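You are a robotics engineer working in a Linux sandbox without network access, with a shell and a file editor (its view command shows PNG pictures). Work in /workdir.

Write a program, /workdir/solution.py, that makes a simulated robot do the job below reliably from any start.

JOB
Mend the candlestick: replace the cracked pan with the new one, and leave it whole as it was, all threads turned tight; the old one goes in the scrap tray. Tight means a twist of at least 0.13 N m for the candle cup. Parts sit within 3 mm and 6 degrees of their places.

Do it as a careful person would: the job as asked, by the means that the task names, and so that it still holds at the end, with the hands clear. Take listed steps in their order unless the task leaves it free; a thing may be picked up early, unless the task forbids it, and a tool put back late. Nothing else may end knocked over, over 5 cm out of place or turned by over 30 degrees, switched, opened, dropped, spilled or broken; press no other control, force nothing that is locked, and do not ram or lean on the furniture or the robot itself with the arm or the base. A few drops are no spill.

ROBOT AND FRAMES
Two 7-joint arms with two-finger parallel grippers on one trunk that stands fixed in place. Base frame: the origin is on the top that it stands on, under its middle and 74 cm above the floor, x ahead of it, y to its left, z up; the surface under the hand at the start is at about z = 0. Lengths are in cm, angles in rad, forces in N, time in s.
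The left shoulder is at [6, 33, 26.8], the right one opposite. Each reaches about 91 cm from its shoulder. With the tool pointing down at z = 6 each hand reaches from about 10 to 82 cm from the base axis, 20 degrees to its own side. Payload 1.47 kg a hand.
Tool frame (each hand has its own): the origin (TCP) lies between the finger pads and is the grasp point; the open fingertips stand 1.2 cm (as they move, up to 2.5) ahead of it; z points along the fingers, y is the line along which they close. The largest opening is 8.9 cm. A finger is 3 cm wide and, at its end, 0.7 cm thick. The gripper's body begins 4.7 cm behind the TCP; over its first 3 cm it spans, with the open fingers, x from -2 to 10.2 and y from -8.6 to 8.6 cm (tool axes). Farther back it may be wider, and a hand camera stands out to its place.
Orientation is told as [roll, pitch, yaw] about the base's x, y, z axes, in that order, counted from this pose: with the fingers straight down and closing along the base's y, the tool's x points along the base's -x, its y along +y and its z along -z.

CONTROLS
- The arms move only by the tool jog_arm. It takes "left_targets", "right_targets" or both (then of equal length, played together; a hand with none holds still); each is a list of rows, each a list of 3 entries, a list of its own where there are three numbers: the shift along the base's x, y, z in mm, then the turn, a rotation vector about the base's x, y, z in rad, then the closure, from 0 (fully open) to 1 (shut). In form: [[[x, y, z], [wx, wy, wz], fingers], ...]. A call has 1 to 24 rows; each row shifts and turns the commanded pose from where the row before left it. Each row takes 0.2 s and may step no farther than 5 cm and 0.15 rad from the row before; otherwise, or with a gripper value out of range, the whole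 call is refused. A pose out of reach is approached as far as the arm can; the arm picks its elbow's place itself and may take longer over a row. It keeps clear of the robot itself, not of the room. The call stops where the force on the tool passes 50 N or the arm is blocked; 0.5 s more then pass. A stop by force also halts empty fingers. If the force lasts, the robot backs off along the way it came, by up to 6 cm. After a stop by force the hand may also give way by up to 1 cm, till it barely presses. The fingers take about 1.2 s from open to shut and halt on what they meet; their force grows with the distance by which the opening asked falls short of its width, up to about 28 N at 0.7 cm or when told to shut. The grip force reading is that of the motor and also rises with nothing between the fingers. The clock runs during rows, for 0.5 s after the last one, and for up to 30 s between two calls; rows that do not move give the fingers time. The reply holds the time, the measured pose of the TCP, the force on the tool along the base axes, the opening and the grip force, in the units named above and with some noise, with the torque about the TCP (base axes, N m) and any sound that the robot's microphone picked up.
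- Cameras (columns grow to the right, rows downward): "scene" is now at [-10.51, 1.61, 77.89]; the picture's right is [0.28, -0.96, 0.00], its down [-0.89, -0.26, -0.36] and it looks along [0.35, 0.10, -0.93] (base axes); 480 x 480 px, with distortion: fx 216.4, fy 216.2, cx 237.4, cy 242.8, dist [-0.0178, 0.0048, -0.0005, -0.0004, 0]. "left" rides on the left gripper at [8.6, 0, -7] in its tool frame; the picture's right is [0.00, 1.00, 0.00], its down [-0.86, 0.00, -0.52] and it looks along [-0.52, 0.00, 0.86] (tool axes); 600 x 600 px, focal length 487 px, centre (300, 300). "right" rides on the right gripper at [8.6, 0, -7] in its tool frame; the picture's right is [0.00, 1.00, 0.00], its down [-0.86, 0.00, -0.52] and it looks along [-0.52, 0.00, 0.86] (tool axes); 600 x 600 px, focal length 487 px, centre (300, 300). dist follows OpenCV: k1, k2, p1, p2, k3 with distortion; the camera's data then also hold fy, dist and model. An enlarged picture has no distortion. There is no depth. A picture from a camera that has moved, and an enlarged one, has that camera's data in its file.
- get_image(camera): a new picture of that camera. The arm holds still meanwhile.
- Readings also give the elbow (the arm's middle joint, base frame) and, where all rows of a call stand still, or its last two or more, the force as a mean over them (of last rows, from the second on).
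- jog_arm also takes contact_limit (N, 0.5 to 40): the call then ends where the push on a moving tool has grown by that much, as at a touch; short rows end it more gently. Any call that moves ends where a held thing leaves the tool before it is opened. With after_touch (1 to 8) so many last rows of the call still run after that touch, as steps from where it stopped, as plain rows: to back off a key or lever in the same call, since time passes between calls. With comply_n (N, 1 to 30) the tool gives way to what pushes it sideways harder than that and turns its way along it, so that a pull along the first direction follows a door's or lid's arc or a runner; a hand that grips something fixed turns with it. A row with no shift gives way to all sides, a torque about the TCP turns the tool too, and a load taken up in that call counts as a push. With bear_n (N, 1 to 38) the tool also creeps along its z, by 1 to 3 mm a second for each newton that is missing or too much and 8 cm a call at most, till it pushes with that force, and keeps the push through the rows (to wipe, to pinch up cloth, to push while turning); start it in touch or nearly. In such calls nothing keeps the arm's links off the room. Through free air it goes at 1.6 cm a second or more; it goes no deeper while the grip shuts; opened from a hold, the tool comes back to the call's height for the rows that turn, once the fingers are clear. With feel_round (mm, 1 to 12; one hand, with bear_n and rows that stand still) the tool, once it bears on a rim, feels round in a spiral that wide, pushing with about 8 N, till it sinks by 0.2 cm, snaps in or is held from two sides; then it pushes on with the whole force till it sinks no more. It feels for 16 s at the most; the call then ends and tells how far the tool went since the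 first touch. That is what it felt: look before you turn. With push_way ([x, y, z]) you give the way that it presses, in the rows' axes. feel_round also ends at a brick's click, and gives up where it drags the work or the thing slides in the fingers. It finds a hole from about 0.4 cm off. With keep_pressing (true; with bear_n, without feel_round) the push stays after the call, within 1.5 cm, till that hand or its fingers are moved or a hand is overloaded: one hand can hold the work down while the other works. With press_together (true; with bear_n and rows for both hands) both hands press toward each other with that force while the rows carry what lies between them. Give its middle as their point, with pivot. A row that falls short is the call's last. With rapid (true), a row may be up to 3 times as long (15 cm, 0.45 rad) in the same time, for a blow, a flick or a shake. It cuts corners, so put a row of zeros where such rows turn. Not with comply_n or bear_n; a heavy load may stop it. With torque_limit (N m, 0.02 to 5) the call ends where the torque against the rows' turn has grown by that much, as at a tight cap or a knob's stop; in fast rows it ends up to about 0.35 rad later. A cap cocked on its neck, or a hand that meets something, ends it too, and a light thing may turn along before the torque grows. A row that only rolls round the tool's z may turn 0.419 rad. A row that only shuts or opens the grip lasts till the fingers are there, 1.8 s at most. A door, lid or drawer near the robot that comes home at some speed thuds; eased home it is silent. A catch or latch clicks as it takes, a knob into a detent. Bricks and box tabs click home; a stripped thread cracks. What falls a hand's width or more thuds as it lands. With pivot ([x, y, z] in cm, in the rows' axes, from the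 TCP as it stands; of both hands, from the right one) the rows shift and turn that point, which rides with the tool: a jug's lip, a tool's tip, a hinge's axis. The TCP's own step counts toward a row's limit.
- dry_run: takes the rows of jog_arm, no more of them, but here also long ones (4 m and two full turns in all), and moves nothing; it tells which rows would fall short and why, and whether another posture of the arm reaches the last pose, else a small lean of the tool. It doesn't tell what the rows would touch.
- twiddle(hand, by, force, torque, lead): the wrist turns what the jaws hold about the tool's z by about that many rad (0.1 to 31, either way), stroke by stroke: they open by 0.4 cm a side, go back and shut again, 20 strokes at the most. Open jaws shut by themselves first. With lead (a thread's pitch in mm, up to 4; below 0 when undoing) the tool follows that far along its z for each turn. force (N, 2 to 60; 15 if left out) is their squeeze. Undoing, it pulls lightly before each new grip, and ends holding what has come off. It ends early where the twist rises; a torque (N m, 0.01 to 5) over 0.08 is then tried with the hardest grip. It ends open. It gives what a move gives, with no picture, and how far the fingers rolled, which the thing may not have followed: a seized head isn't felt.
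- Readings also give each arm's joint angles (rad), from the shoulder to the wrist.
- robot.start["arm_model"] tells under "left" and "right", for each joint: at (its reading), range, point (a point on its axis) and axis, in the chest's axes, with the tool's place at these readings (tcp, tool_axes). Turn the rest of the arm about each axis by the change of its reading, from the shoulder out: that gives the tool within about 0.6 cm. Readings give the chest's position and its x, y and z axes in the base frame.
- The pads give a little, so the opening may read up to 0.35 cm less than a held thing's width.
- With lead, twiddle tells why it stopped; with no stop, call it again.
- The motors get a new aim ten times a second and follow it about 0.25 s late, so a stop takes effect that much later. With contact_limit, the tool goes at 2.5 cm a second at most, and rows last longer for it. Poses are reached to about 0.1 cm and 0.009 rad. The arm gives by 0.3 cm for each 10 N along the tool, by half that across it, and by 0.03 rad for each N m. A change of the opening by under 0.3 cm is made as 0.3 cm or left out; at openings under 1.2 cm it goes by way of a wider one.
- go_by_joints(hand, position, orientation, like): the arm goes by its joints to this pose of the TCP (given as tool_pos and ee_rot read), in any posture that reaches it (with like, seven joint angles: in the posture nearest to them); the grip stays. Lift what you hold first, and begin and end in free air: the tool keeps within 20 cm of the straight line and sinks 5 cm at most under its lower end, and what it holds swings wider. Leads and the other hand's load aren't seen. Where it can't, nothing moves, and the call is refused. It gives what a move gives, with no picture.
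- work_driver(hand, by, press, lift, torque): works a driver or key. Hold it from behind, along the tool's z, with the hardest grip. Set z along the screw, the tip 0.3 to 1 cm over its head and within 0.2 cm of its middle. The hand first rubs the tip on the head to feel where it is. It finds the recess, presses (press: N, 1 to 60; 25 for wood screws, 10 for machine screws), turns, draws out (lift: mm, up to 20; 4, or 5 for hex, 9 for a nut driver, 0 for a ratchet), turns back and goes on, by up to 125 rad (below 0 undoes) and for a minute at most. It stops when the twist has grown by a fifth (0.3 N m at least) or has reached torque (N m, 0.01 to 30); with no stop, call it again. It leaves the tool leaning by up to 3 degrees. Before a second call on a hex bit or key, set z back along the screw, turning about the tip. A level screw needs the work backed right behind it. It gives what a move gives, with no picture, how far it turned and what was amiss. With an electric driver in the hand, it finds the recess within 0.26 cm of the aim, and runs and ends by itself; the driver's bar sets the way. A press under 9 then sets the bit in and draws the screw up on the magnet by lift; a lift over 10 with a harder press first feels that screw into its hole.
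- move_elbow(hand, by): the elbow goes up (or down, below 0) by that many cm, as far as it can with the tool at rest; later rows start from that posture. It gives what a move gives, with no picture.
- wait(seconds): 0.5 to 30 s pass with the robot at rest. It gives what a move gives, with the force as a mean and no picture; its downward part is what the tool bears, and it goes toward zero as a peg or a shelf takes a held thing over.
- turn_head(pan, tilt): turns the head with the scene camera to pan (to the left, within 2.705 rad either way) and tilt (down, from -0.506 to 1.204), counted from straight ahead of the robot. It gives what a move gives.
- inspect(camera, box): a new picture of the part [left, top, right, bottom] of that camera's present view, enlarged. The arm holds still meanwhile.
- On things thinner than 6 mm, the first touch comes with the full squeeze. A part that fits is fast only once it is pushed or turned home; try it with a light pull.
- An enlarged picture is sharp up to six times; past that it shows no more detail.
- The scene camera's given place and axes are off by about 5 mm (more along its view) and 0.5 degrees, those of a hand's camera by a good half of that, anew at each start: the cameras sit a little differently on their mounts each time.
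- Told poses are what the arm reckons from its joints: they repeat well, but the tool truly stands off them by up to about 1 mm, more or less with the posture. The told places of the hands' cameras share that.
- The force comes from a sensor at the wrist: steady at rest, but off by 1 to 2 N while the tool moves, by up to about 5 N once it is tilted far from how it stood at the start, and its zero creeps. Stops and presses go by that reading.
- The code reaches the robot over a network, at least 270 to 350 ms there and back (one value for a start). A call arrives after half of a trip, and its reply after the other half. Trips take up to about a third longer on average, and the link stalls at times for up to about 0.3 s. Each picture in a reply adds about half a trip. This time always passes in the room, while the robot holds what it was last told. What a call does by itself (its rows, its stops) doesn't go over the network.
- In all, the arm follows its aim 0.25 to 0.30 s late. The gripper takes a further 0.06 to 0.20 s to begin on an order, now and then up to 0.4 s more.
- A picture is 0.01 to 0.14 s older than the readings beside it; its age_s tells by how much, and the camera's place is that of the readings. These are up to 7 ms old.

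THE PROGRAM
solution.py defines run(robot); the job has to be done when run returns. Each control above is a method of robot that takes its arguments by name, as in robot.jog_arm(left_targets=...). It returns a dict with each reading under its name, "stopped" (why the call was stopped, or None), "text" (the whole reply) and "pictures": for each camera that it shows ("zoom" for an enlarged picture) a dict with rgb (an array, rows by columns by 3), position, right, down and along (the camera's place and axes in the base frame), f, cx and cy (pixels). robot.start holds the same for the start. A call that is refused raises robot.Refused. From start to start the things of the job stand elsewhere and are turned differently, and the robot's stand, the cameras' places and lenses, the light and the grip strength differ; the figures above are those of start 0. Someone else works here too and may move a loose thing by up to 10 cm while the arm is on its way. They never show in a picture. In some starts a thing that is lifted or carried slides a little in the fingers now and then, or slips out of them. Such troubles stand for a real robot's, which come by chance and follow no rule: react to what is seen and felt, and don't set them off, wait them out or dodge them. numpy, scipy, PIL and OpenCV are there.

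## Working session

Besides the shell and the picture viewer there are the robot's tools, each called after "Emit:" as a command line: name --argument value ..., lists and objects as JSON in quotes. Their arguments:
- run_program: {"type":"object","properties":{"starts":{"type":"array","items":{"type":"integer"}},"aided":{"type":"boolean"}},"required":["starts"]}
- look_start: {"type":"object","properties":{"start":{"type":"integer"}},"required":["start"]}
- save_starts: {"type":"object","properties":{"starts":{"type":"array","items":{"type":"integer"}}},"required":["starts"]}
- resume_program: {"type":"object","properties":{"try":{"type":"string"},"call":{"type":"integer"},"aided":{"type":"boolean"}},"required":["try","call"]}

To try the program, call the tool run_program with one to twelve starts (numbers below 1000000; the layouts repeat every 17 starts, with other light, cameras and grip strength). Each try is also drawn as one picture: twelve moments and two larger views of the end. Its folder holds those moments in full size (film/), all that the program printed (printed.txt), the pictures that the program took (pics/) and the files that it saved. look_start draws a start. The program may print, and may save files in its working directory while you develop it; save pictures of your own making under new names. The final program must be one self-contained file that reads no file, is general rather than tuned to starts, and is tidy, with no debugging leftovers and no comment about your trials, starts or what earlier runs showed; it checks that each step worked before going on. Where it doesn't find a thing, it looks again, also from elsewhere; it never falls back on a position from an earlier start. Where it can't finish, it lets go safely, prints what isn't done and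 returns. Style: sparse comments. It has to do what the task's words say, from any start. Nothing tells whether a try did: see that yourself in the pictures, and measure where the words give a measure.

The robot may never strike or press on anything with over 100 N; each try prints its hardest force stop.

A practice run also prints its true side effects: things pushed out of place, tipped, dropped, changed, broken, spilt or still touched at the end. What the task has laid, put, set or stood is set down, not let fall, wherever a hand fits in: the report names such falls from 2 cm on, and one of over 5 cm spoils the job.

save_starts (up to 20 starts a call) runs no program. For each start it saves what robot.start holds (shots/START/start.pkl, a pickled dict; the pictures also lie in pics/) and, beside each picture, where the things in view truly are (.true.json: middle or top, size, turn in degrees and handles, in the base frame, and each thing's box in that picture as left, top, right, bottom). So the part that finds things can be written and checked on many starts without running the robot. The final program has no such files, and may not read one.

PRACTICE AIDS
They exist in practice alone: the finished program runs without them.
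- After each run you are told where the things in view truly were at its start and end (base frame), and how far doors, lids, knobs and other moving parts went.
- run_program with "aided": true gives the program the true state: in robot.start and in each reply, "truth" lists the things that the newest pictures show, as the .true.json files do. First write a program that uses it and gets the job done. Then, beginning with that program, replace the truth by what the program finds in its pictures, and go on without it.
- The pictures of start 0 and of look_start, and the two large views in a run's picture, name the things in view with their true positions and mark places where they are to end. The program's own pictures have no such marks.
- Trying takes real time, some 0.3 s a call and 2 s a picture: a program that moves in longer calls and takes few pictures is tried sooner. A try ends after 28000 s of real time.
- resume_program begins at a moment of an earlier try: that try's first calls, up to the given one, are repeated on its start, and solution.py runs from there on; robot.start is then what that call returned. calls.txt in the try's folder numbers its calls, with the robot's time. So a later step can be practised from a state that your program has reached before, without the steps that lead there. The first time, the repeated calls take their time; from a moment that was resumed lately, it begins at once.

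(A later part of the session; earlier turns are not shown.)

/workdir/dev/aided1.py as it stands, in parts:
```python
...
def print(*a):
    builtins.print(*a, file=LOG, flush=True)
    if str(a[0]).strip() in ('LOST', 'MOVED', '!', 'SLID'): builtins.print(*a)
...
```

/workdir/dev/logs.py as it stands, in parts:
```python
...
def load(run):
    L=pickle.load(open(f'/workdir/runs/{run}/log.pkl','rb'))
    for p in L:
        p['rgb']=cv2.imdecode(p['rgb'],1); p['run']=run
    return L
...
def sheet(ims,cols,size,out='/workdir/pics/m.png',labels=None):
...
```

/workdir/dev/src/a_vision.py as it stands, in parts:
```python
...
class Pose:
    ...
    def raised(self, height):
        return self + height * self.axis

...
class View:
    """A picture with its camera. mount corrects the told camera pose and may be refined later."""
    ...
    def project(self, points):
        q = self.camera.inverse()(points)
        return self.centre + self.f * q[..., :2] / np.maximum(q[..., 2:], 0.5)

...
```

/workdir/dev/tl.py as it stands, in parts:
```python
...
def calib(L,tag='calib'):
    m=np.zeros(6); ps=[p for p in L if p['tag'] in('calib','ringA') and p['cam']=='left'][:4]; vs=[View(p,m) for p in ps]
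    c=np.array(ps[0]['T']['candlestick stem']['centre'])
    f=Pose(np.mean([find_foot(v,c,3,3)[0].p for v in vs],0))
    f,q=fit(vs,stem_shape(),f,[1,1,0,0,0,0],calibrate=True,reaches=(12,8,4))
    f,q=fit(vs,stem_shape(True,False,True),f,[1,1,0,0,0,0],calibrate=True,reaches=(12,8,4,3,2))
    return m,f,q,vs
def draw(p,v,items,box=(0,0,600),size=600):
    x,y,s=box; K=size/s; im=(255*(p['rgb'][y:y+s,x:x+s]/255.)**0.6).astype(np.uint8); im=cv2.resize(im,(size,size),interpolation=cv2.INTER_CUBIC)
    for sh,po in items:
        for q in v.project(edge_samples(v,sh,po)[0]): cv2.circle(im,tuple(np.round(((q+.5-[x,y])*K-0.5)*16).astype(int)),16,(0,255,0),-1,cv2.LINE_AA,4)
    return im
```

```bash
cd /workdir; ls; ls dev dev/src runs | head -100; cat dev/src/a_vision.py
```

```text
dev
pics
runs
shots
solution.py
start0
tab.py
dev:
aided1.py
base.py
geo.py
geomfit.py
geomfit2.py
logs.py
mont.py
src
t_hand.py
t_scene.py
tl.py
v1.py

dev/src:
a_vision.py

runs:
002_start1
003_start3
004_start3
005_start3
006_start3
007_start3
008_start3
009_start3
010_start3
011_start0
011_start4
012_start1
012_start10
012_start11
012_start12
012_start13
012_start14
012_start2
012_start5
012_start6
012_start7
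012_start8
012_start9
013_start15
013_start16
013_start17
013_start18
013_start19
013_start20
013_start21
013_start22
013_start23
013_start24
013_start25
013_start26
014_start34
014_start37
014_start39
014_start40
014_start45
014_start46
"""Mend the candlestick: swap the cracked pan for the new one and screw it together again."""
import cv2
import numpy as np
from scipy.spatial.transform import Rotation

X, Y, Z = np.eye(3)

# Colour contrasts, as weights on log RGB.
LIGHT = np.array([1, 1, 1]) / 3
BRASS = np.array([0, 1.0, -1])
BLUE = np.array([-0.7, -0.3, 1])
RED = np.array([1.0, -1.7, 0.7])
WOOD = np.array([1.0, -0.5, -0.5])

# Round parts as (radius, height) in cm from their undersides.
FOOT = [(0, 0.18), (5.16, 0.18), (5.16, 0.515), (0, 1.3)]
COLUMN = [(1.5, 1.3), (1.5, 11.8)]
STUD = [(0.378, 12.2), (0.378, 13.19), (0.307, 13.35), (0, 13.35)]
PAN = [(1.2, 0), (2.89, 0.55), (2.89, 1.365)]
CUP = [(0, 0), (0.92, 0), (0.92, 1.4), (1.45, 1.82), (1.45, 3.95), (1.525, 4.07), (1.525, 4.4), (0, 4.4)]
CANDLE = [(0, 0), (0.9, 0), (0.98, 0.3), (0.98, 10.06), (0.44, 11.06), (0, 11.06)]
PAN_SEAT, CUP_SEAT, CANDLE_SEAT = 11.8, 12.2, 14.2
BOARD_TOP, TRAY_FLOOR, TRAY_RIM, BLOCK_TOP = 0.9, 0.4, 2.6, 2.0
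BLOCK_ON_BOARD, PEG_ON_BOARD = (-20, 6, 0), (-10, -6, 0)


def unit(v):
    return v / np.maximum(np.linalg.norm(v, axis=-1, keepdims=True), 1e-9)


def turn(vector):
    return Rotation.from_rotvec(vector).as_matrix()


def turn_vector(matrix):
    return Rotation.from_matrix(matrix).as_rotvec()


def swing(a, b):
    """The shortest turn that takes direction a to b, as a rotation vector."""
    axis = np.cross(a, b)
    return unit(axis) * np.arctan2(np.linalg.norm(axis), a @ b)


def heading(angle):
    return np.stack([np.cos(angle), np.sin(angle), 0 * angle], -1)


def bearing(v):
    return np.arctan2(v[1], v[0])


def wrap(angle):
    return (angle + np.pi) % (2 * np.pi) - np.pi


def apart(a, b):
    return np.linalg.norm((np.asarray(a) - b)[..., :2], axis=-1)


def at_height(p, z):
    return np.array([p[0], p[1], z])


def circle(n):
    return heading(np.arange(n) * 2 * np.pi / n)


def lattice(a, half_a, b, half_b, step):
    u, v = (np.arange(-round(h / step), round(h / step) + 1) * step for h in (half_a, half_b))
    return u[:, None, None] * a + v[None, :, None] * b


class Pose:
    def __init__(self, p, R=np.eye(3)):
        self.p, self.R = np.array(p, float), R

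    def __call__(self, points):
        return self.p + np.asarray(points, float) @ self.R.T

    def __matmul__(self, other):
        return Pose(self(other.p), self.R @ other.R)

    def __add__(self, shift):
        return Pose(self.p + shift, self.R)

    def inverse(self):
        return Pose(-self.R.T @ self.p, self.R.T)

    def turned(self, vector, about):
        R = turn(vector)
        return Pose(about + R @ (self.p - about), R @ self.R)

    def raised(self, height):
        return self + height * self.axis

    @property
    def axis(self):
        return self.R[:, 2]

    @property
    def lean(self):
        return np.arccos(np.clip(self.R[2, 2], -1, 1))


CAMERA_ON_TOOL = Pose([8.625, 0, -7.005], turn(-0.5436 * Y) @ turn(np.pi / 2 * Z))


class View:
    """A picture with its camera. mount corrects the told camera pose and may be refined later."""

    def __init__(self, picture, mount):
        axes = np.array([picture[k] for k in ('right', 'down', 'along')], float).T
        self.told, self.mount = Pose(picture['position'], turn(turn_vector(axes))), mount
        self.f, self.centre = picture['f'], np.array([picture['cx'], picture['cy']]) - 0.5
        self.log = np.log(cv2.GaussianBlur(picture['rgb'].astype(np.float32), (0, 0), 0.9) + 6)

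    @property
    def camera(self):
        return self.told @ Pose(self.mount[:3], turn(self.mount[3:]))

    @property
    def tool(self):
        return self.told @ CAMERA_ON_TOOL.inverse()

    def project(self, points):
        q = self.camera.inverse()(points)
        return self.centre + self.f * q[..., :2] / np.maximum(q[..., 2:], 0.5)

    def colours(self, points):
        return cv2.remap(self.log, self.project(points).astype(np.float32), None, cv2.INTER_LINEAR,
                         borderValue=(np.nan,) * 3)

    def pixel(self, points):
        return np.linalg.norm(points - self.camera.p, axis=-1) / self.f


# Shapes: functions of the eye's place that give rows of (point, tangent, outward, inner colour).

def arc(radius, height, colour, eye, first=0, last=180, n=72):
    angles = (np.arange(n) + 0.5) * 360 / n - 180
    angles = angles[(abs(angles) >= first) & (abs(angles) <= last)]
    return [(radius * o + height * Z, np.cross(Z, o), o, colour) for o in heading(np.radians(angles) + bearing(eye))]


def hidden(points, eye, profile, margin=0.1, start=0.3):
    radii, heights = np.array(profile, float).T
    q = points[:, None] + unit(eye - points)[:, None] * np.arange(start, 28, 0.15)[:, None]
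    radius = np.interp(q[..., 2], heights + np.arange(len(heights)) * 1e-6, radii, -9, -9)
    return (np.hypot(q[..., 0], q[..., 1]) < radius + margin).any(1)


def outline(profile, colour, eye, step):
    """The silhouette of a round part."""
    corners = np.array(profile, float)
    sides = np.diff(corners, axis=0)
    normals = unit(sides[:, ::-1] * [1, -1])
    away, rows = np.hypot(*eye[:2]), []
    for i, ((r, z), (dr, dz), (nr, nz)) in enumerate(zip(corners, sides, normals)):
        if i and sides[i - 1] @ normals[i] > 0:
            angles = np.linspace(-np.pi, np.pi, int(2 * np.pi * r / step), endpoint=False)
            facing = normals[i - 1:i + 1] @ [away * np.cos(angles) - r, eye[2] - z + 0 * angles] > 0
            mr, mz = normals[i - 1] + normals[i]
            rows += [(r * o + z * Z, np.cross(Z, o), mr * o + mz * Z, colour)
                     for o in heading(angles[facing[0] != facing[1]] + bearing(eye))]
        reach = nr * r - nz * (eye[2] - z)
        if abs(reach) < nr * away:
            n = int(np.hypot(dr, dz) / step / 1.5)
            for o in heading(np.arccos(reach / (nr * away)) * np.array([1, -1]) + bearing(eye)):
                along = dr * o + dz * Z
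                rows += [(r * o + z * Z + along * (k + 0.5) / n, along, nr * o + nz * Z, colour) for k in range(n)]
    inner = hidden(np.array([row[0] + 0.08 * unit(row[2]) for row in rows]), eye, profile, 0, -6)
    return [row for row, skip in zip(rows, inner) if not skip]


def uncovered(rows, eye, covers):
    points = np.array([row[0] for row in rows])
    skip = np.zeros(len(rows), bool)
    for profile, height in covers:
        skip |= hidden(points - height * Z, eye - height * Z, profile)
    return [row for row, s in zip(rows, skip) if not s]


def stacked(shape, height, eye):
    return [(row[0] + height * Z, *row[1:]) for row in shape(eye - height * Z)]


def pan_shape(eye):
    return arc(2.617, 1.365, -BLUE, eye) + arc(2.888, 1.365, BLUE, eye, 100) + arc(2.874, 1.07, BLUE, eye, 0, 70)


def cup_shape(eye):
    return outline(CUP, BRASS, eye, 0.12) + (arc(1.172, 4.4, -LIGHT, eye, n=48) if eye[2] > 6 else [])


def candle_shape(eye):
    return outline(CANDLE, RED, eye, 0.15)


def candle_end_shape(eye):
    return [row for row in candle_shape(eye) if row[0][2] < 5.5]


def stud_shape(eye):
    return outline(STUD, BRASS, eye, 0.06)


def block_shape(eye):
    rim = arc(1.175, BLOCK_TOP, -LIGHT, eye, n=36)
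    for o in circle(4):
        along = np.cross(Z, o)
        height = 0 if o @ eye > 2.2 else BLOCK_TOP
        rim += [(2.2 * o + s * along + height * Z, along, o, WOOD) for s in np.linspace(-1.8, 1.8, 9)]
    return rim


def stem_shape(pan=False, cup=False, candle=False):
    """The stem with the parts that are on it."""
    layers = [(lambda eye: outline(FOOT, BRASS, eye, 0.3), COLUMN, 0)]
    layers += [(pan_shape, PAN, PAN_SEAT)] * pan + [(cup_shape, CUP, CUP_SEAT)] * cup
    layers += [(candle_shape, CANDLE, CANDLE_SEAT)] * candle

    def shape(eye):
        rows = []
        for i, (part, _, height) in enumerate(layers):
            rows += uncovered(stacked(part, height, eye), eye, [layer[1:] for layer in layers[i + (i > 0):]])
        return rows
    return shape


def edge_samples(view, shape, pose):
    eye = view.camera.p
    points, tangents, outward, colours = np.array(shape(pose.inverse()(eye))).transpose(1, 0, 2)
    points = pose(points)
    normals = unit(np.cross(tangents @ pose.R.T, points - eye))
    normals *= np.sign(np.sum(normals * (outward @ pose.R.T), 1, keepdims=True))
    return points, normals, colours


def find_edges(view, points, normals, colours, reach):
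    """Offset in pixels and strength of the best edge across each sample."""
    s = np.arange(-reach - 3.5, reach + 3.6, 0.5)
    seen = view.colours(points[:, None] + (view.pixel(points)[:, None] * s)[..., None] * normals[:, None])
    contrast = np.einsum('msk,mk->ms', seen[:, :-12] - seen[:, 12:], colours)
    slope, s = np.linalg.norm(seen[:, 4:-8] - seen[:, 8:-4], axis=2) * np.clip(contrast / 0.25, 0, 1), s[6:-6]
    slope[np.isnan(slope).any(1)] = 0
    i = np.argmax((slope * (1 - 0.3 * (s / reach) ** 2))[:, 1:-1], 1) + 1
    before, peak, after = (slope[np.arange(len(i)), i + k] for k in (-1, 0, 1))
    good = (peak >= before) & (peak >= after)
    return s[i] + good * 0.25 * (before - after) / np.minimum(before - 2 * peak + after, -1e-6), peak * good


def scan(view, shape, pose, a, half_a, b, half_b):
    """The best shift of a shape over a patch spanned by directions a and b."""
    points, normals, colours = edge_samples(view, shape, pose)
    step = max(3 * view.pixel(points).mean(), np.sqrt(half_a * half_b) / 25)
    shifts = lattice(a, half_a, b, half_b, step).reshape(-1, 1, 3)
    inner, outer = (view.colours(points + shifts + side * step * normals) for side in (-0.8, 0.8))
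    score = np.tanh(np.nan_to_num(np.sum((inner - outer) * colours, 2)) / 0.4).mean(1)
    return pose + shifts[np.argmax(score), 0]


def fit(views, shape, pose, spread, frame=None, calibrate=False, reaches=(7, 4, 2.5, 2)):
    """Fit a pose to the edges in the views; gives it and the share of its edges that were found.

    spread: how far it may shift (cm) and turn (rad) in frame. With calibrate the camera mount is fitted too."""
    frame, mount = frame or Pose(pose.p), views[0].mount
    prior = 1 / np.maximum([*spread, *np.repeat([0.3, 0.006], 3) * calibrate], 1e-5) ** 2
    total, start = np.r_[np.zeros(6), mount * calibrate], pose
    for reach in reaches:
        rows, offsets, weights = [], [], []
        for view in views:
            points, normals, colours = edge_samples(view, shape, pose)
            offset, strength = find_edges(view, points, normals, colours, reach)
            slopes = [sign * v @ f.R for sign, f in ((1, frame), (-1, view.camera))
                      for v in (normals, np.cross(points - f.p, normals))]
            rows.append(np.hstack(slopes) / view.pixel(points)[:, None])
            offsets.append(offset)
            weights.append(np.clip((strength - 0.06) / 0.15, 0, 1))
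        rows, offsets, weights = map(np.concatenate, (rows, offsets, weights))
        step = np.zeros(12)
        for scale in np.maximum(reach / np.array([1.5, 2, 3, 3]), 0.8):
            w = 0.5 * weights / (1 + ((offsets - rows @ step) / scale) ** 2) ** 2
            step = np.linalg.solve(rows.T @ (rows * w[:, None]) + np.diag(prior), rows.T @ (w * offsets) - prior * total)
        total += step
        pose = start.turned(frame.R @ total[3:6], frame.p) + frame.R @ total[:3]
        if calibrate:
            mount[:] = total[6:]
    return pose, np.mean(weights * (abs(offsets - rows @ step) < 1.3))


# Flat patterns for wide searches: rows of (place a, place b, colour that is stronger at a than at b).

def round_pattern(inner, outer, colour, n=24):
    return [(inner * o, outer * o, colour) for o in circle(n)]


def box_pattern(half_x, half_y, inner, outer, colour, n):
    rows = []
    for o, half, other in ((X, half_x, half_y), (-X, half_x, half_y), (Y, half_y, half_x), (-Y, half_y, half_x)):
        for s in np.linspace(-0.8, 0.8, n) * other:
            rows.append((*((half + d) * o + s * np.cross(Z, o) for d in (inner, outer)), colour))
    return rows


FOOT_PATTERN = round_pattern(4.4, 6.0, BRASS / 0.8)
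BLOCK_PATTERN = round_pattern(1.7, 3.9, WOOD / 0.4, 16) + round_pattern(1.7, 0.3, LIGHT / 0.4, 8)
TRAY_PATTERN = (box_pattern(6.35, 5.35, -0.7, 0.9, -BRASS / 0.07, 8)
                + box_pattern(6.35, 5.35, 0, -0.6, LIGHT / 0.3, 6))
BOARD_PATTERN = box_pattern(27, 13, -1.5, 1.5, -WOOD / 0.4, 10) + [
    (a + BLOCK_ON_BOARD, b + BLOCK_ON_BOARD, c) for a, b, c in round_pattern(1.7, 4.5, WOOD / 0.4, 8)]


class Plan:
    """A view redrawn from above at one height, over a patch of the table."""

    def __init__(self, view, centre, half_x, half_y, step, border):
        self.step, self.border = step, int(round(border / step))
        self.points = centre + lattice(X, half_x + border, Y, half_y + border, step)
        self.colours = view.colours(self.points)

    def shifted(self, layer, shift=(0, 0)):
        i, j = (self.border + int(round(s / self.step)) for s in shift[:2])
        return layer[i:i + len(layer) - 2 * self.border, j:j + layer.shape[1] - 2 * self.border]

    def best(self, score, allowed=None):
        places = self.shifted(self.points)
        if allowed:
            score = np.where(allowed(places), score, -1)
        i = np.unravel_index(np.argmax(score), score.shape)
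        return places[i], score[i]

    def match(self, pattern, angle=0.0):
        R, layers, score = turn(angle * Z), {}, 0
        for a, b, colour in pattern:
            if tuple(colour) not in layers:
                layers[tuple(colour)] = self.colours @ colour.astype(np.float32)
            layer = layers[tuple(colour)]
            score = score + np.nan_to_num(np.tanh(self.shifted(layer, R @ a) - self.shifted(layer, R @ b)))
        return score / len(pattern)

    def best_turned(self, pattern, degrees, allowed=None):
        return max(((*self.best(self.match(pattern, a), allowed), a) for a in np.radians(degrees)), key=lambda f: f[1])


def find_board(view, centre, half_x, half_y):
    plan = Plan(view, at_height(centre, BOARD_TOP), half_x, half_y, 0.5, 33)
    place, score, angle = plan.best_turned(BOARD_PATTERN, range(0, 360, 2))
    return Pose(place, turn(angle * Z)), score


def find_foot(view, centre, half_x, half_y, allowed=None):
    plan = Plan(view, at_height(centre, BOARD_TOP + 0.3), half_x, half_y, 0.25, 6.5)
    place, score = plan.best(plan.match(FOOT_PATTERN), allowed)
    return Pose(at_height(place, BOARD_TOP)), score


def find_block(view, centre, half):
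    plan = Plan(view, at_height(centre, BOARD_TOP + BLOCK_TOP), half, half, 0.1, 4.2)
    place, score = plan.best(plan.match(BLOCK_PATTERN))
    return at_height(place, BOARD_TOP), score


def find_pan(view, centre, half_x, half_y, allowed=None):
    """Look for a thin blue ring, with room for a lean."""
    plan = Plan(view, at_height(centre, BOARD_TOP + 1.2), half_x, half_y, 0.1, 4)
    blue = np.nan_to_num(plan.colours @ BLUE, nan=9).astype(np.float32)
    blue = cv2.GaussianBlur(blue, (0, 0), 1)
    line = cv2.morphologyEx(blue, cv2.MORPH_TOPHAT, np.ones((9, 9), np.uint8)) * (blue < 2)
    line = np.tanh(np.maximum(line - 0.05, 0) / 0.15)
    near = cv2.dilate(line, cv2.getStructuringElement(cv2.MORPH_ELLIPSE, (9, 9)))
    score = np.mean([0.7 * plan.shifted(near, 2.75 * o) + 0.3 * plan.shifted(line, 2.75 * o)
                     - 0.5 * plan.shifted(line, 1.6 * o) for o in circle(32)], 0)
    place, score = plan.best(score, allowed)
    return Pose(at_height(place, BOARD_TOP)), score


def find_tray(view, centre, half_x, half_y, allowed=None):
    plan = Plan(view, at_height(centre, BOARD_TOP + TRAY_RIM), half_x, half_y, 0.2, 9.5)
    place, score, angle = plan.best_turned(TRAY_PATTERN, range(0, 180, 4), allowed)
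    return Pose(at_height(place, BOARD_TOP), turn(angle * Z)), score
```

```bash
cd /workdir; cat dev/aided1.py; cat dev/tl.py; cat dev/logs.py
```

```text
import numpy as np, cv2, pickle
from scipy.spatial.transform import Rotation as Rot
DOWN = np.array([[-1., 0, 0], [0, 1, 0], [0, 0, -1]])
Z3 = [0, 0, 0]
def rot(rpy): return Rot.from_euler('xyz', rpy).as_matrix() @ DOWN
SH = {'left': np.array([6., 33]), 'right': np.array([6., -33])}
class Lost(Exception): pass
import builtins
LOG = open('log.txt', 'w')
def print(*a):
    builtins.print(*a, file=LOG, flush=True)
    if str(a[0]).strip() in ('LOST', 'MOVED', '!', 'SLID'): builtins.print(*a)
class W:
    def __init__(s, robot): s.r, s.last, s.log, s.T = robot, robot.start, [], {}; s.note(robot.start)
    def note(s, o):
        for t in o.get('truth', []):
            if 'centre' in t:
                old = s.T.get(t['name'])
                s.T[t['name']] = t
    def c(s, n): return np.array(s.T[n]['centre'])
    def pic(s, cam, tag, box=None):
        o = s.r.inspect(camera=cam, box=box) if box else s.r.get_image(camera=cam)
        s.note(o); p = dict(list(o['pictures'].values())[0])
        p['rgb'] = cv2.imencode('.png', p['rgb'])[1]
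        p.update(tag=tag, cam=cam, T=dict(s.T), last={k: v for k, v in s.last.items() if k not in ('pictures', 'truth', 'arm_model')})
        s.log.append(p)
class Arm:
    def __init__(s, w, side): s.w, s.side, s.grip, s.yaw = w, side, 0.0, 0.0
    def g(s, k): return s.w.last[s.side + '_' + k]
    @property
    def p(s): return np.array(s.g('tool_pos'))
    def jog(s, rows, **k):
        for i in range(0, len(rows), 24):
            o = s.w.last = s.w.r.jog_arm(**{s.side + '_targets': rows[i:i + 24]}, **k)
            ex = [l for l in o['text'].split('\n') if not any(l.startswith(k) for k in ('left_', 'right_', 'chest', 'head', 'time_s', 'left joints', 'right joints', 'stopped in'))]
            if ex: print('   !', o['time_s'], ex)
            if o['stopped']: break
        y = s.g('ee_rot')[2]
        s.yaw = y + 2 * np.pi * np.round((s.yaw + sum(r[1][2] for r in rows[:i + 24]) * (0.5 if o['stopped'] else 1) - y) / (2 * np.pi))
        return o
    def go(s, p, yaw=None, step=4.0, turn=0.14, **k):
        d = np.array(p, float) - s.p
        r = s.g('ee_rot'); dy = 0 if yaw is None else yaw - s.yaw
        tilt = Rot.from_matrix(rot([0, 0, r[2]]) @ rot(r).T).as_rotvec()
        n = int(max(1, np.ceil(np.linalg.norm(d) / step), np.ceil(abs(dy) / turn)))
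        rows = [[(d * 10 / n).tolist(), [0, 0, dy / n], s.grip] for _ in range(n)]
        rows[0][1] = (np.array(rows[0][1]) + tilt).tolist()
        return s.jog(rows, **k)
    def fine(s, p, yaw=None): s.go(p, yaw); return s.go(p, yaw)
    def width(s, w): s.grip = 1 - w / 8.88; return s.jog([[Z3, Z3, s.grip]])
    def roll(s, a, dz=0, step=0.4, still=0, **k):
        n = int(np.ceil(abs(a) / step))
        return s.jog([[[0, 0, dz * 10 / n], [0, 0, a / n], s.grip]] * n + [[Z3, Z3, s.grip]] * still, **k)
    def mid(s, p):
        d = np.array(p[:2]) - SH[s.side]
        return np.arctan2(d[1], d[0]) + (np.pi if s.side == 'left' else -np.pi)

def run(robot):
    w = W(robot)
    try: job(w)
    except Lost as e:
        print('LOST', e); robot.wait(seconds=3); w.pic('scene', 'lost', [150, 170, 350, 370]); print('LOST', w.T[str(e)])
    finally: pickle.dump(w.log, open('log.pkl', 'wb'))

def job(w):
    L, R = Arm(w, 'left'), Arm(w, 'right')
    sc = w.last['pictures']['scene']; q = np.array([28., 0, 1]) - sc['position']
    u, v = sc['cx'] + sc['f'] * (q @ sc['right']) / (q @ sc['along']), sc['cy'] + sc['f'] * (q @ sc['down']) / (q @ sc['along'])
    w.pic('scene', 'start', [int(u - 105), int(v - 105), int(u + 105), int(v + 105)])
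    T0 = {k: w.c(k) for k in w.T}
    def moved(tag):
        for k in T0:
            if np.linalg.norm(w.c(k) - T0[k]) > 0.7 and k not in handled:
                print('MOVED', tag, w.last['time_s'], k, T0[k], '->', w.c(k), w.T[k]['yaw'], w.T[k]['tilt']); T0[k] = w.c(k)
    handled = set()
    def park(A): A.go([A.p[0], A.p[1], max(A.p[2], 32)]); A.go([36, 36 if A is L else -36, 36], 0.9 if A is L else -0.9)
    def inhand(A, n, tag):
        w.pic(A.side, tag + ':' + n); moved(tag)
        print(tag, n, w.last['time_s'], 'off', np.round(w.c(n) - A.p, 1), 'tilt', w.T[n]['tilt'], 'w', A.g('gripper_width'), 'g', A.g('grip_force'), 'Fz', A.g('force')[2], 'q', np.round(A.g('joint angles'), 1))
        off = w.c(n) - A.p
        if tag != 'grip' and (abs(off[2] - A.off[2]) > 0.25 or np.hypot(*off[:2]) > 0.35 or w.T[n]['tilt'] > 2): print('SLID', tag, n, w.last['time_s'], np.round(off, 1), w.T[n]['tilt'])
        A.off = off
        if A.g('gripper_width') < 1: raise Lost(n)
    def pick(A, n, dz, opening, hover, yaw):
        for i in range(4):
            c = w.c(n); A.grip = 1 - opening / 8.88
            A.go([c[0], c[1], max(A.p[2], hover)], yaw); A.go([c[0], c[1], hover], yaw); w.pic(A.side, 'hover:' + n); moved('hover')
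            if np.linalg.norm(w.c(n) - c) < 0.3: break
        c = w.c(n); A.fine(c + [0, 0, dz], yaw); w.pic(A.side, 'down:' + n); moved('down')
        A.width(0); handled.add(n); inhand(A, n, 'grip')
    def place(A, n, where, z, travel, opening, yaw=None):
        A.go(A.p + [0, 0, 3], step=1); A.go([*A.p[:2], travel]); inhand(A, n, 'lift')
        A.go([*where()[:2], travel], yaw); inhand(A, n, 'carried')
        off = w.c(n) - A.p
        A.fine(np.array([*where()[:2], z + 3]) - off); inhand(A, n, 'over')
        off = w.c(n) - A.p
        A.fine(np.array([*where()[:2], z + 3]) - off)
        A.go(A.p - [0, 0, 3.6], step=0.3, contact_limit=3); inhand(A, n, 'set')
        if opening: A.width(opening); A.go(A.p + [0, 0, 7]); w.pic(A.side, 'left:' + n); print('   rests', w.c(n), w.T[n]['tilt'])
    def local(x, y):
        b = w.T['candlestick project board']; a = np.radians(b['yaw'])
        return np.array(b['centre'][:2]) + x * np.array([np.cos(a), np.sin(a)]) + y * np.array([-np.sin(a), np.cos(a)])
    stem = lambda: w.c('candlestick stem')
    def calib(A, z):
        for k in (-1.9, 1.3, -0.3):
            c = stem(); A.go([c[0], c[1], z], A.mid(c) + k * (1 if A is L else -1)); w.pic(A.side, 'calib'); moved('calib')
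    park(R); A = L
    calib(A, 32)
    pick(A, 'red candle', 2.5, 5, 31, A.mid(stem()) - 1.0)
    place(A, 'red candle', lambda: local(-20, 6), 6.8, 28, 4.5, A.mid(local(-20, 6)) - 1.6)
    A.go([*A.p[:2], 24]); m = A.mid(stem())
    pick(A, 'candle cup', 1.9, 5, 22, m - 1.6)
    p0 = A.p
    for s in range(10):
        A.roll(3.2, 0.064)
        print('  undo', s, A.p, A.g('force'), A.g('moment'), np.round(A.g('joint angles'), 1)) if s % 3 == 0 else 0
        if s < 9: A.width(4.4); A.roll(-3.2); A.width(0)
    A.go(A.p + [0, 0, 2], step=0.3, contact_limit=4)
    cands = [local(x, y) for x in range(-22, 23, 4) for y in (-7, -3, 1, 5, 8)]
    obst = [(stem(), 7), (w.c('new pan'), 6), (w.c('scrap tray'), 9), (local(-20, 6), 6), (local(-10, -6), 0), (SH['left'], 20), (np.zeros(2), 14)]
    spot = max(cands, key=lambda p: min(np.linalg.norm(p - o[:2]) - r for o, r in obst))
    def away(p, A):
        ys = A.mid(p) + np.linspace(-2.3, 2.3, 47)
        def cl(y):
            x, yy = -np.array([np.cos(y), np.sin(y)]), np.array([-np.sin(y), np.cos(y)])
            pts = [p[:2] + 9 * x, p[:2] + 7 * yy, p[:2] - 7 * yy]
            return min(min(np.linalg.norm(q - o) - r for q in pts for o, r in ((stem()[:2], 3), (local(-20, 6), 1), (np.zeros(2), 8))), 7) - 0.2 * abs(y - A.yaw)
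        return max(ys, key=cl)
    place(A, 'candle cup', lambda: spot, 3.1, 21, 4.6, away(spot, A))
    A.go([*A.p[:2], 22])
    pick(A, 'cracked pan', 1.65, 7.6, 21, A.mid(stem()) - 1.3)
    def trayyaw():
        y = np.radians(w.T['scrap tray']['yaw']) - np.pi / 2; m = A.mid(w.c('scrap tray')) - 0.5
        return y + np.pi * np.round((m - y) / np.pi)
    place(A, 'cracked pan', lambda: w.c('scrap tray'), 2.0, 19, 7, trayyaw())
    A.go([*A.p[:2], 22])
    if np.linalg.norm(w.c('new pan')[:2] - SH['left']) < 24:
        park(L); A = R; calib(A, 24)
    pick(A, 'new pan', 1.65, 7.8, 9, away(w.c('new pan'), A))
    place(A, 'new pan', stem, 13.4, 19, 7, A.mid(stem()) + (-1 if A is L else 1))
    if A is R: park(R); A = L
    A.go([*A.p[:2], 22]); m = A.mid(stem())
    pick(A, 'candle cup', 1.9, 5, 10, away(w.c('candle cup'), A))
    place(A, 'candle cup', stem, 15.8, 22, 0, m + 1.6)
    for s in range(12):
        o = A.roll(-3.2, -0.064, step=0.14, torque_limit=0.08)
        if s % 3 == 0 or o['stopped']: print('  do', s, A.p, A.g('force'), A.g('moment'))
        if o['stopped']: break
        A.width(4.4); A.go(A.p, m + 1.6); A.width(0)
    for i in range(10):
        A.roll(-0.05, still=3); print('  tight', A.g('moment'), A.g('gripper_width'))
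        if A.g('moment')[2] > 0.2: break
    A.width(4.6); A.go(A.p + [0, 0, 7]); w.pic(A.side, 'left:cup')
    pick(A, 'red candle', 2.5, 5, 17, A.mid(local(-20, 6)) - 1.6)
    place(A, 'red candle', stem, 21, 28, 4.5, A.mid(stem()) - 1.0)
    park(A); w.pic('scene', 'end', [int(u - 105), int(v - 105), int(u + 105), int(v + 105)]); moved('end')
import sys,time; sys.path[:0]=['dev','dev/src']
from logs import *
from a_vision import *
DOWN=np.diag([-1.,1,-1])
def tool(p): s=p['cam']; return Pose(p['last'][s+'_tool_pos'],Rotation.from_euler('xyz',p['last'][s+'_ee_rot']).as_matrix()@DOWN)
def calib(L,tag='calib'):
    m=np.zeros(6); ps=[p for p in L if p['tag'] in('calib','ringA') and p['cam']=='left'][:4]; vs=[View(p,m) for p in ps]
    c=np.array(ps[0]['T']['candlestick stem']['centre'])
    f=Pose(np.mean([find_foot(v,c,3,3)[0].p for v in vs],0))
    f,q=fit(vs,stem_shape(),f,[1,1,0,0,0,0],calibrate=True,reaches=(12,8,4))
    f,q=fit(vs,stem_shape(True,False,True),f,[1,1,0,0,0,0],calibrate=True,reaches=(12,8,4,3,2))
    return m,f,q,vs
def draw(p,v,items,box=(0,0,600),size=600):
    x,y,s=box; K=size/s; im=(255*(p['rgb'][y:y+s,x:x+s]/255.)**0.6).astype(np.uint8); im=cv2.resize(im,(size,size),interpolation=cv2.INTER_CUBIC)
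    for sh,po in items:
        for q in v.project(edge_samples(v,sh,po)[0]): cv2.circle(im,tuple(np.round(((q+.5-[x,y])*K-0.5)*16).astype(int)),16,(0,255,0),-1,cv2.LINE_AA,4)
    return im
import pickle, glob, cv2, numpy as np
def load(run):
    L=pickle.load(open(f'/workdir/runs/{run}/log.pkl','rb'))
    for p in L:
        p['rgb']=cv2.imdecode(p['rgb'],1); p['run']=run
    return L
def runs(pat='*'): return sorted(r.split('/')[-2] for r in glob.glob(f'/workdir/runs/{pat}/log.pkl'))
def sheet(ims,cols,size,out='/workdir/pics/m.png',labels=None):
    o=[]
    for i,im in enumerate(ims):
        h,w=im.shape[:2]; k=size/max(h,w)
        im=cv2.resize(np.ascontiguousarray(im),(int(w*k),int(h*k)),interpolation=cv2.INTER_AREA if k<1 else cv2.INTER_CUBIC)
        c=np.zeros((size,size,3),np.uint8); c[:im.shape[0],:im.shape[1]]=im[:,:,::-1]
        if labels: cv2.putText(c,labels[i],(3,14),0,0.45,(0,255,255),1)
        o.append(c)
    while len(o)%cols: o.append(np.zeros_like(o[0]))
    cv2.imwrite(out,np.vstack([np.hstack(o[i:i+cols]) for i in range(0,len(o),cols)]))
```

```bash
cd /workdir; cat dev/t_hand.py; cat dev/t_scene.py; ls runs/013_start15 runs/013_start15/pics | head -60
```

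```text
import sys; sys.path[:0]=['dev']
from tl import *
import a_vision
np.set_printoptions(suppress=True,linewidth=200)
def find_edges2(view, points, normals, colours, reach):
    s = np.arange(-reach - 3.5, reach + 3.6, 0.5)
    seen = view.colours(points[:, None] + (view.pixel(points)[:, None] * s)[..., None] * normals[:, None])
    wide = np.einsum('msk,mk->ms', seen[:, :-12] - seen[:, 12:], colours)
    d = seen[:, 4:-8] - seen[:, 8:-4]
    sharp = np.einsum('msk,mk->ms', d, colours)
    if MODE==1: slope = np.linalg.norm(d,axis=2)*np.clip(wide/0.25,0,1)
    if MODE==2: slope = (np.linalg.norm(d,axis=2)*0.5+0.5*np.maximum(sharp,0))*np.clip(wide/0.25,0,1)
    s=s[6:-6]
    slope[np.isnan(slope).any(1)] = 0
    i = np.argmax((slope * (1 - 0.3 * (s / reach) ** 2))[:, 1:-1], 1) + 1
    before, peak, after = (slope[np.arange(len(i)), i + k] for k in (-1, 0, 1))
    good = (peak >= before) & (peak >= after)
    return s[i] + good * 0.25 * (before - after) / np.minimum(before - 2 * peak + after, -1e-6), peak * good
MODE=int(sys.argv[1])
if MODE: a_vision.find_edges=find_edges2
D={'red candle':(candle_shape,8.4,[.15,.04,1,.01,.04,0]),'candle cup':(cup_shape,4.1,[.2,.04,1,.01,.05,0]),'cracked pan':(pan_shape,2.35,[.3,.05,1,.1,.2,0]),'new pan':(pan_shape,2.35,[.3,.05,1,.1,.2,0])}
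res={k:[] for k in D}; Q={k:[] for k in D}
for r in runs():
    L=load(r); m,f,q,vs=calib(L); cur=[]
    for p in L:
        if ':' not in p['tag'] or p['cam']!='left': continue
        t,n=p['tag'].split(':')
        if t not in('grip','lift','carried','over'): continue
        if t=='grip': cur=[]; bad=False
        if p['last']['left_gripper_width']<1 or p['T'][n]['tilt']>8: bad=True
        if bad: continue
        sh,h,sp=D[n]; v=View(p,m); T=v.tool; po=T@Pose([0,0,h],DOWN)
        po=scan(v,sh,po,T.R[:,0],0.01 if n=='red candle' else 0.3,T.R[:,2],1.8)
        po,q=fit([v],sh,po,sp,T); l=T.inverse()@po
        half={'red candle':5.9,'candle cup':2.2}.get(n,.7)
        tz=T.p[2]-p['T'][n]['centre'][2]+half
        cur.append(np.r_[l.p,np.degrees(l.axis[:2]),l.p[2]-tz,q]); Q[n].append(q)
        if t=='over': res[n].append(np.array(cur))
for n,a in res.items():
    a=np.array([x for x in a if len(x)==4]); print(n,len(a),'q min/5%/med',np.round(np.percentile(Q[n],[0,5,50]),2))
    for i,t in ((3,'over'),): print('  ',t,'mean',np.round(a[:,i].mean(0),3),'sd',np.round(a[:,i].std(0),3))
    d=a[:,3]-a[:,2]; print('   over-carried sd',np.round(d.std(0),3),'max',np.round(abs(d).max(0),2))
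import sys,time; sys.path[:0]=['dev','dev/src']
from logs import *
from a_vision import *
for r in runs(sys.argv[1] if len(sys.argv)>1 else '*'):
    L=load(r); p=L[0]; T={}
    for q in L[::-1]: T.update({k:v for k,v in q['T'].items() if k not in p['T']}) if q is not p else T.update(q['T'])
    v=View(p,np.zeros(6)); t=time.time(); c=np.array([29.,0,0])
    b,sb=find_board(v,c,14,18); t1=time.time()
    on=lambda m: lambda P: (abs(b.inverse()(P)[...,:2])<np.array([27,13])+m).all(-1)
    f,sf=find_foot(v,c,22,40,on(4)); t2=time.time()
    def okpan(P): return on(8)(P)&(apart(P,f.p)>6)
    n,sn=find_pan(v,c,22,40,okpan); t3=time.time()
    y,sy=find_tray(v,c,22,40,on(8)); t4=time.time()
    e=lambda P,k: '%4.1f'%apart(P.p,np.array(T[k].get('centre',T[k].get('top'))))
    ay=lambda P,k,m: '%3.0f'%((np.degrees(bearing(P.R[:,0]))-T[k]['yaw']+m/2)%m-m/2)
    print(r,'board',e(b,'candlestick project board'),ay(b,'candlestick project board',360),'%.2f'%sb,'| foot',e(f,'candlestick stem'),'%.2f'%sf,'| pan',e(n,'new pan'),'%.2f'%sn,'| tray',e(y,'scrap tray'),ay(y,'scrap tray',180),'%.2f'%sy,np.round([t1-t,t2-t1,t3-t2,t4-t3],1))
runs/013_start15:
calls.txt
film
film.png
log.pkl
log.txt
pics
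printed.txt
solution.py

runs/013_start15/pics:
000_left.json
000_left.png
000_right.json
000_right.png
000_scene.json
000_scene.png
001_zoom.json
001_zoom.png
006_left.json
006_left.png
009_left.json
009_left.png
011_left.json
011_left.png
015_left.json
015_left.png
018_left.json
018_left.png
021_left.json
021_left.png
024_left.json
024_left.png
027_left.json
027_left.png
030_left.json
030_left.png
035_left.json
035_left.png
039_left.json
039_left.png
044_left.json
044_left.png
047_left.json
047_left.png
050_left.json
050_left.png
103_left.json
103_left.png
105_left.json
105_left.png
109_left.json
109_left.png
113_left.json
113_left.png
117_left.json
117_left.png
121_left.json
121_left.png
125_left.json
```

View /workdir/start0/pics/000_scene.png

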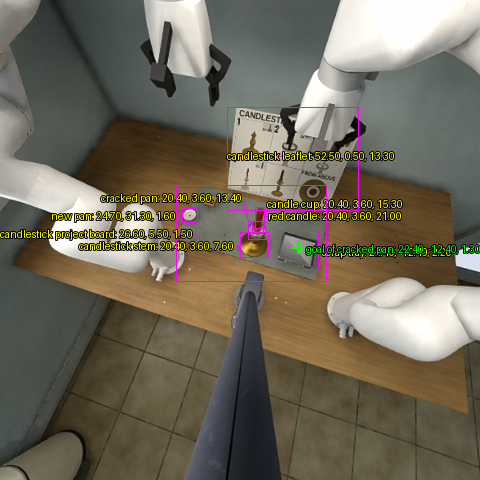

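```bash
cd /workdir; cat > dev/t_candle.py <<'EOF'
import sys; sys.path[:0]=['dev']
from tl import *
ims=[]
for r in ['013_start15','013_start16']:
    L=load(r); m,f,q,vs=calib(L)
    ps=[p for p in L if p['tag']=='hover:red candle']
    for p in ps:
        v=View(p,m); c=np.array(p['T']['red candle']['centre'])
        po=Pose(c-[0,0,5.9]); u=v.project(po.raised(7).p)
        ims.append(draw(p,v,[(candle_shape,po)],(int(max(0,u[0]-150)),int(max(0,u[1]-150)),300)))
    print(r,[p['T']['red candle'] for p in ps][0])
sheet(ims,2,600)
EOF
python dev/t_candle.py
```

```text
013_start15 {'name': 'red candle', 'centre': [33.0, 9.6, 21.0], 'size': [2.0, 2.0, 11.8], 'yaw': -156.0, 'tilt': 0, 'foot_top_z': [15.1, 26.9]}
013_start16 {'name': 'red candle', 'centre': [31.8, -7.6, 21.0], 'size': [2.0, 2.0, 11.8], 'yaw': -46.0, 'tilt': 0, 'foot_top_z': [15.1, 26.9]}
```

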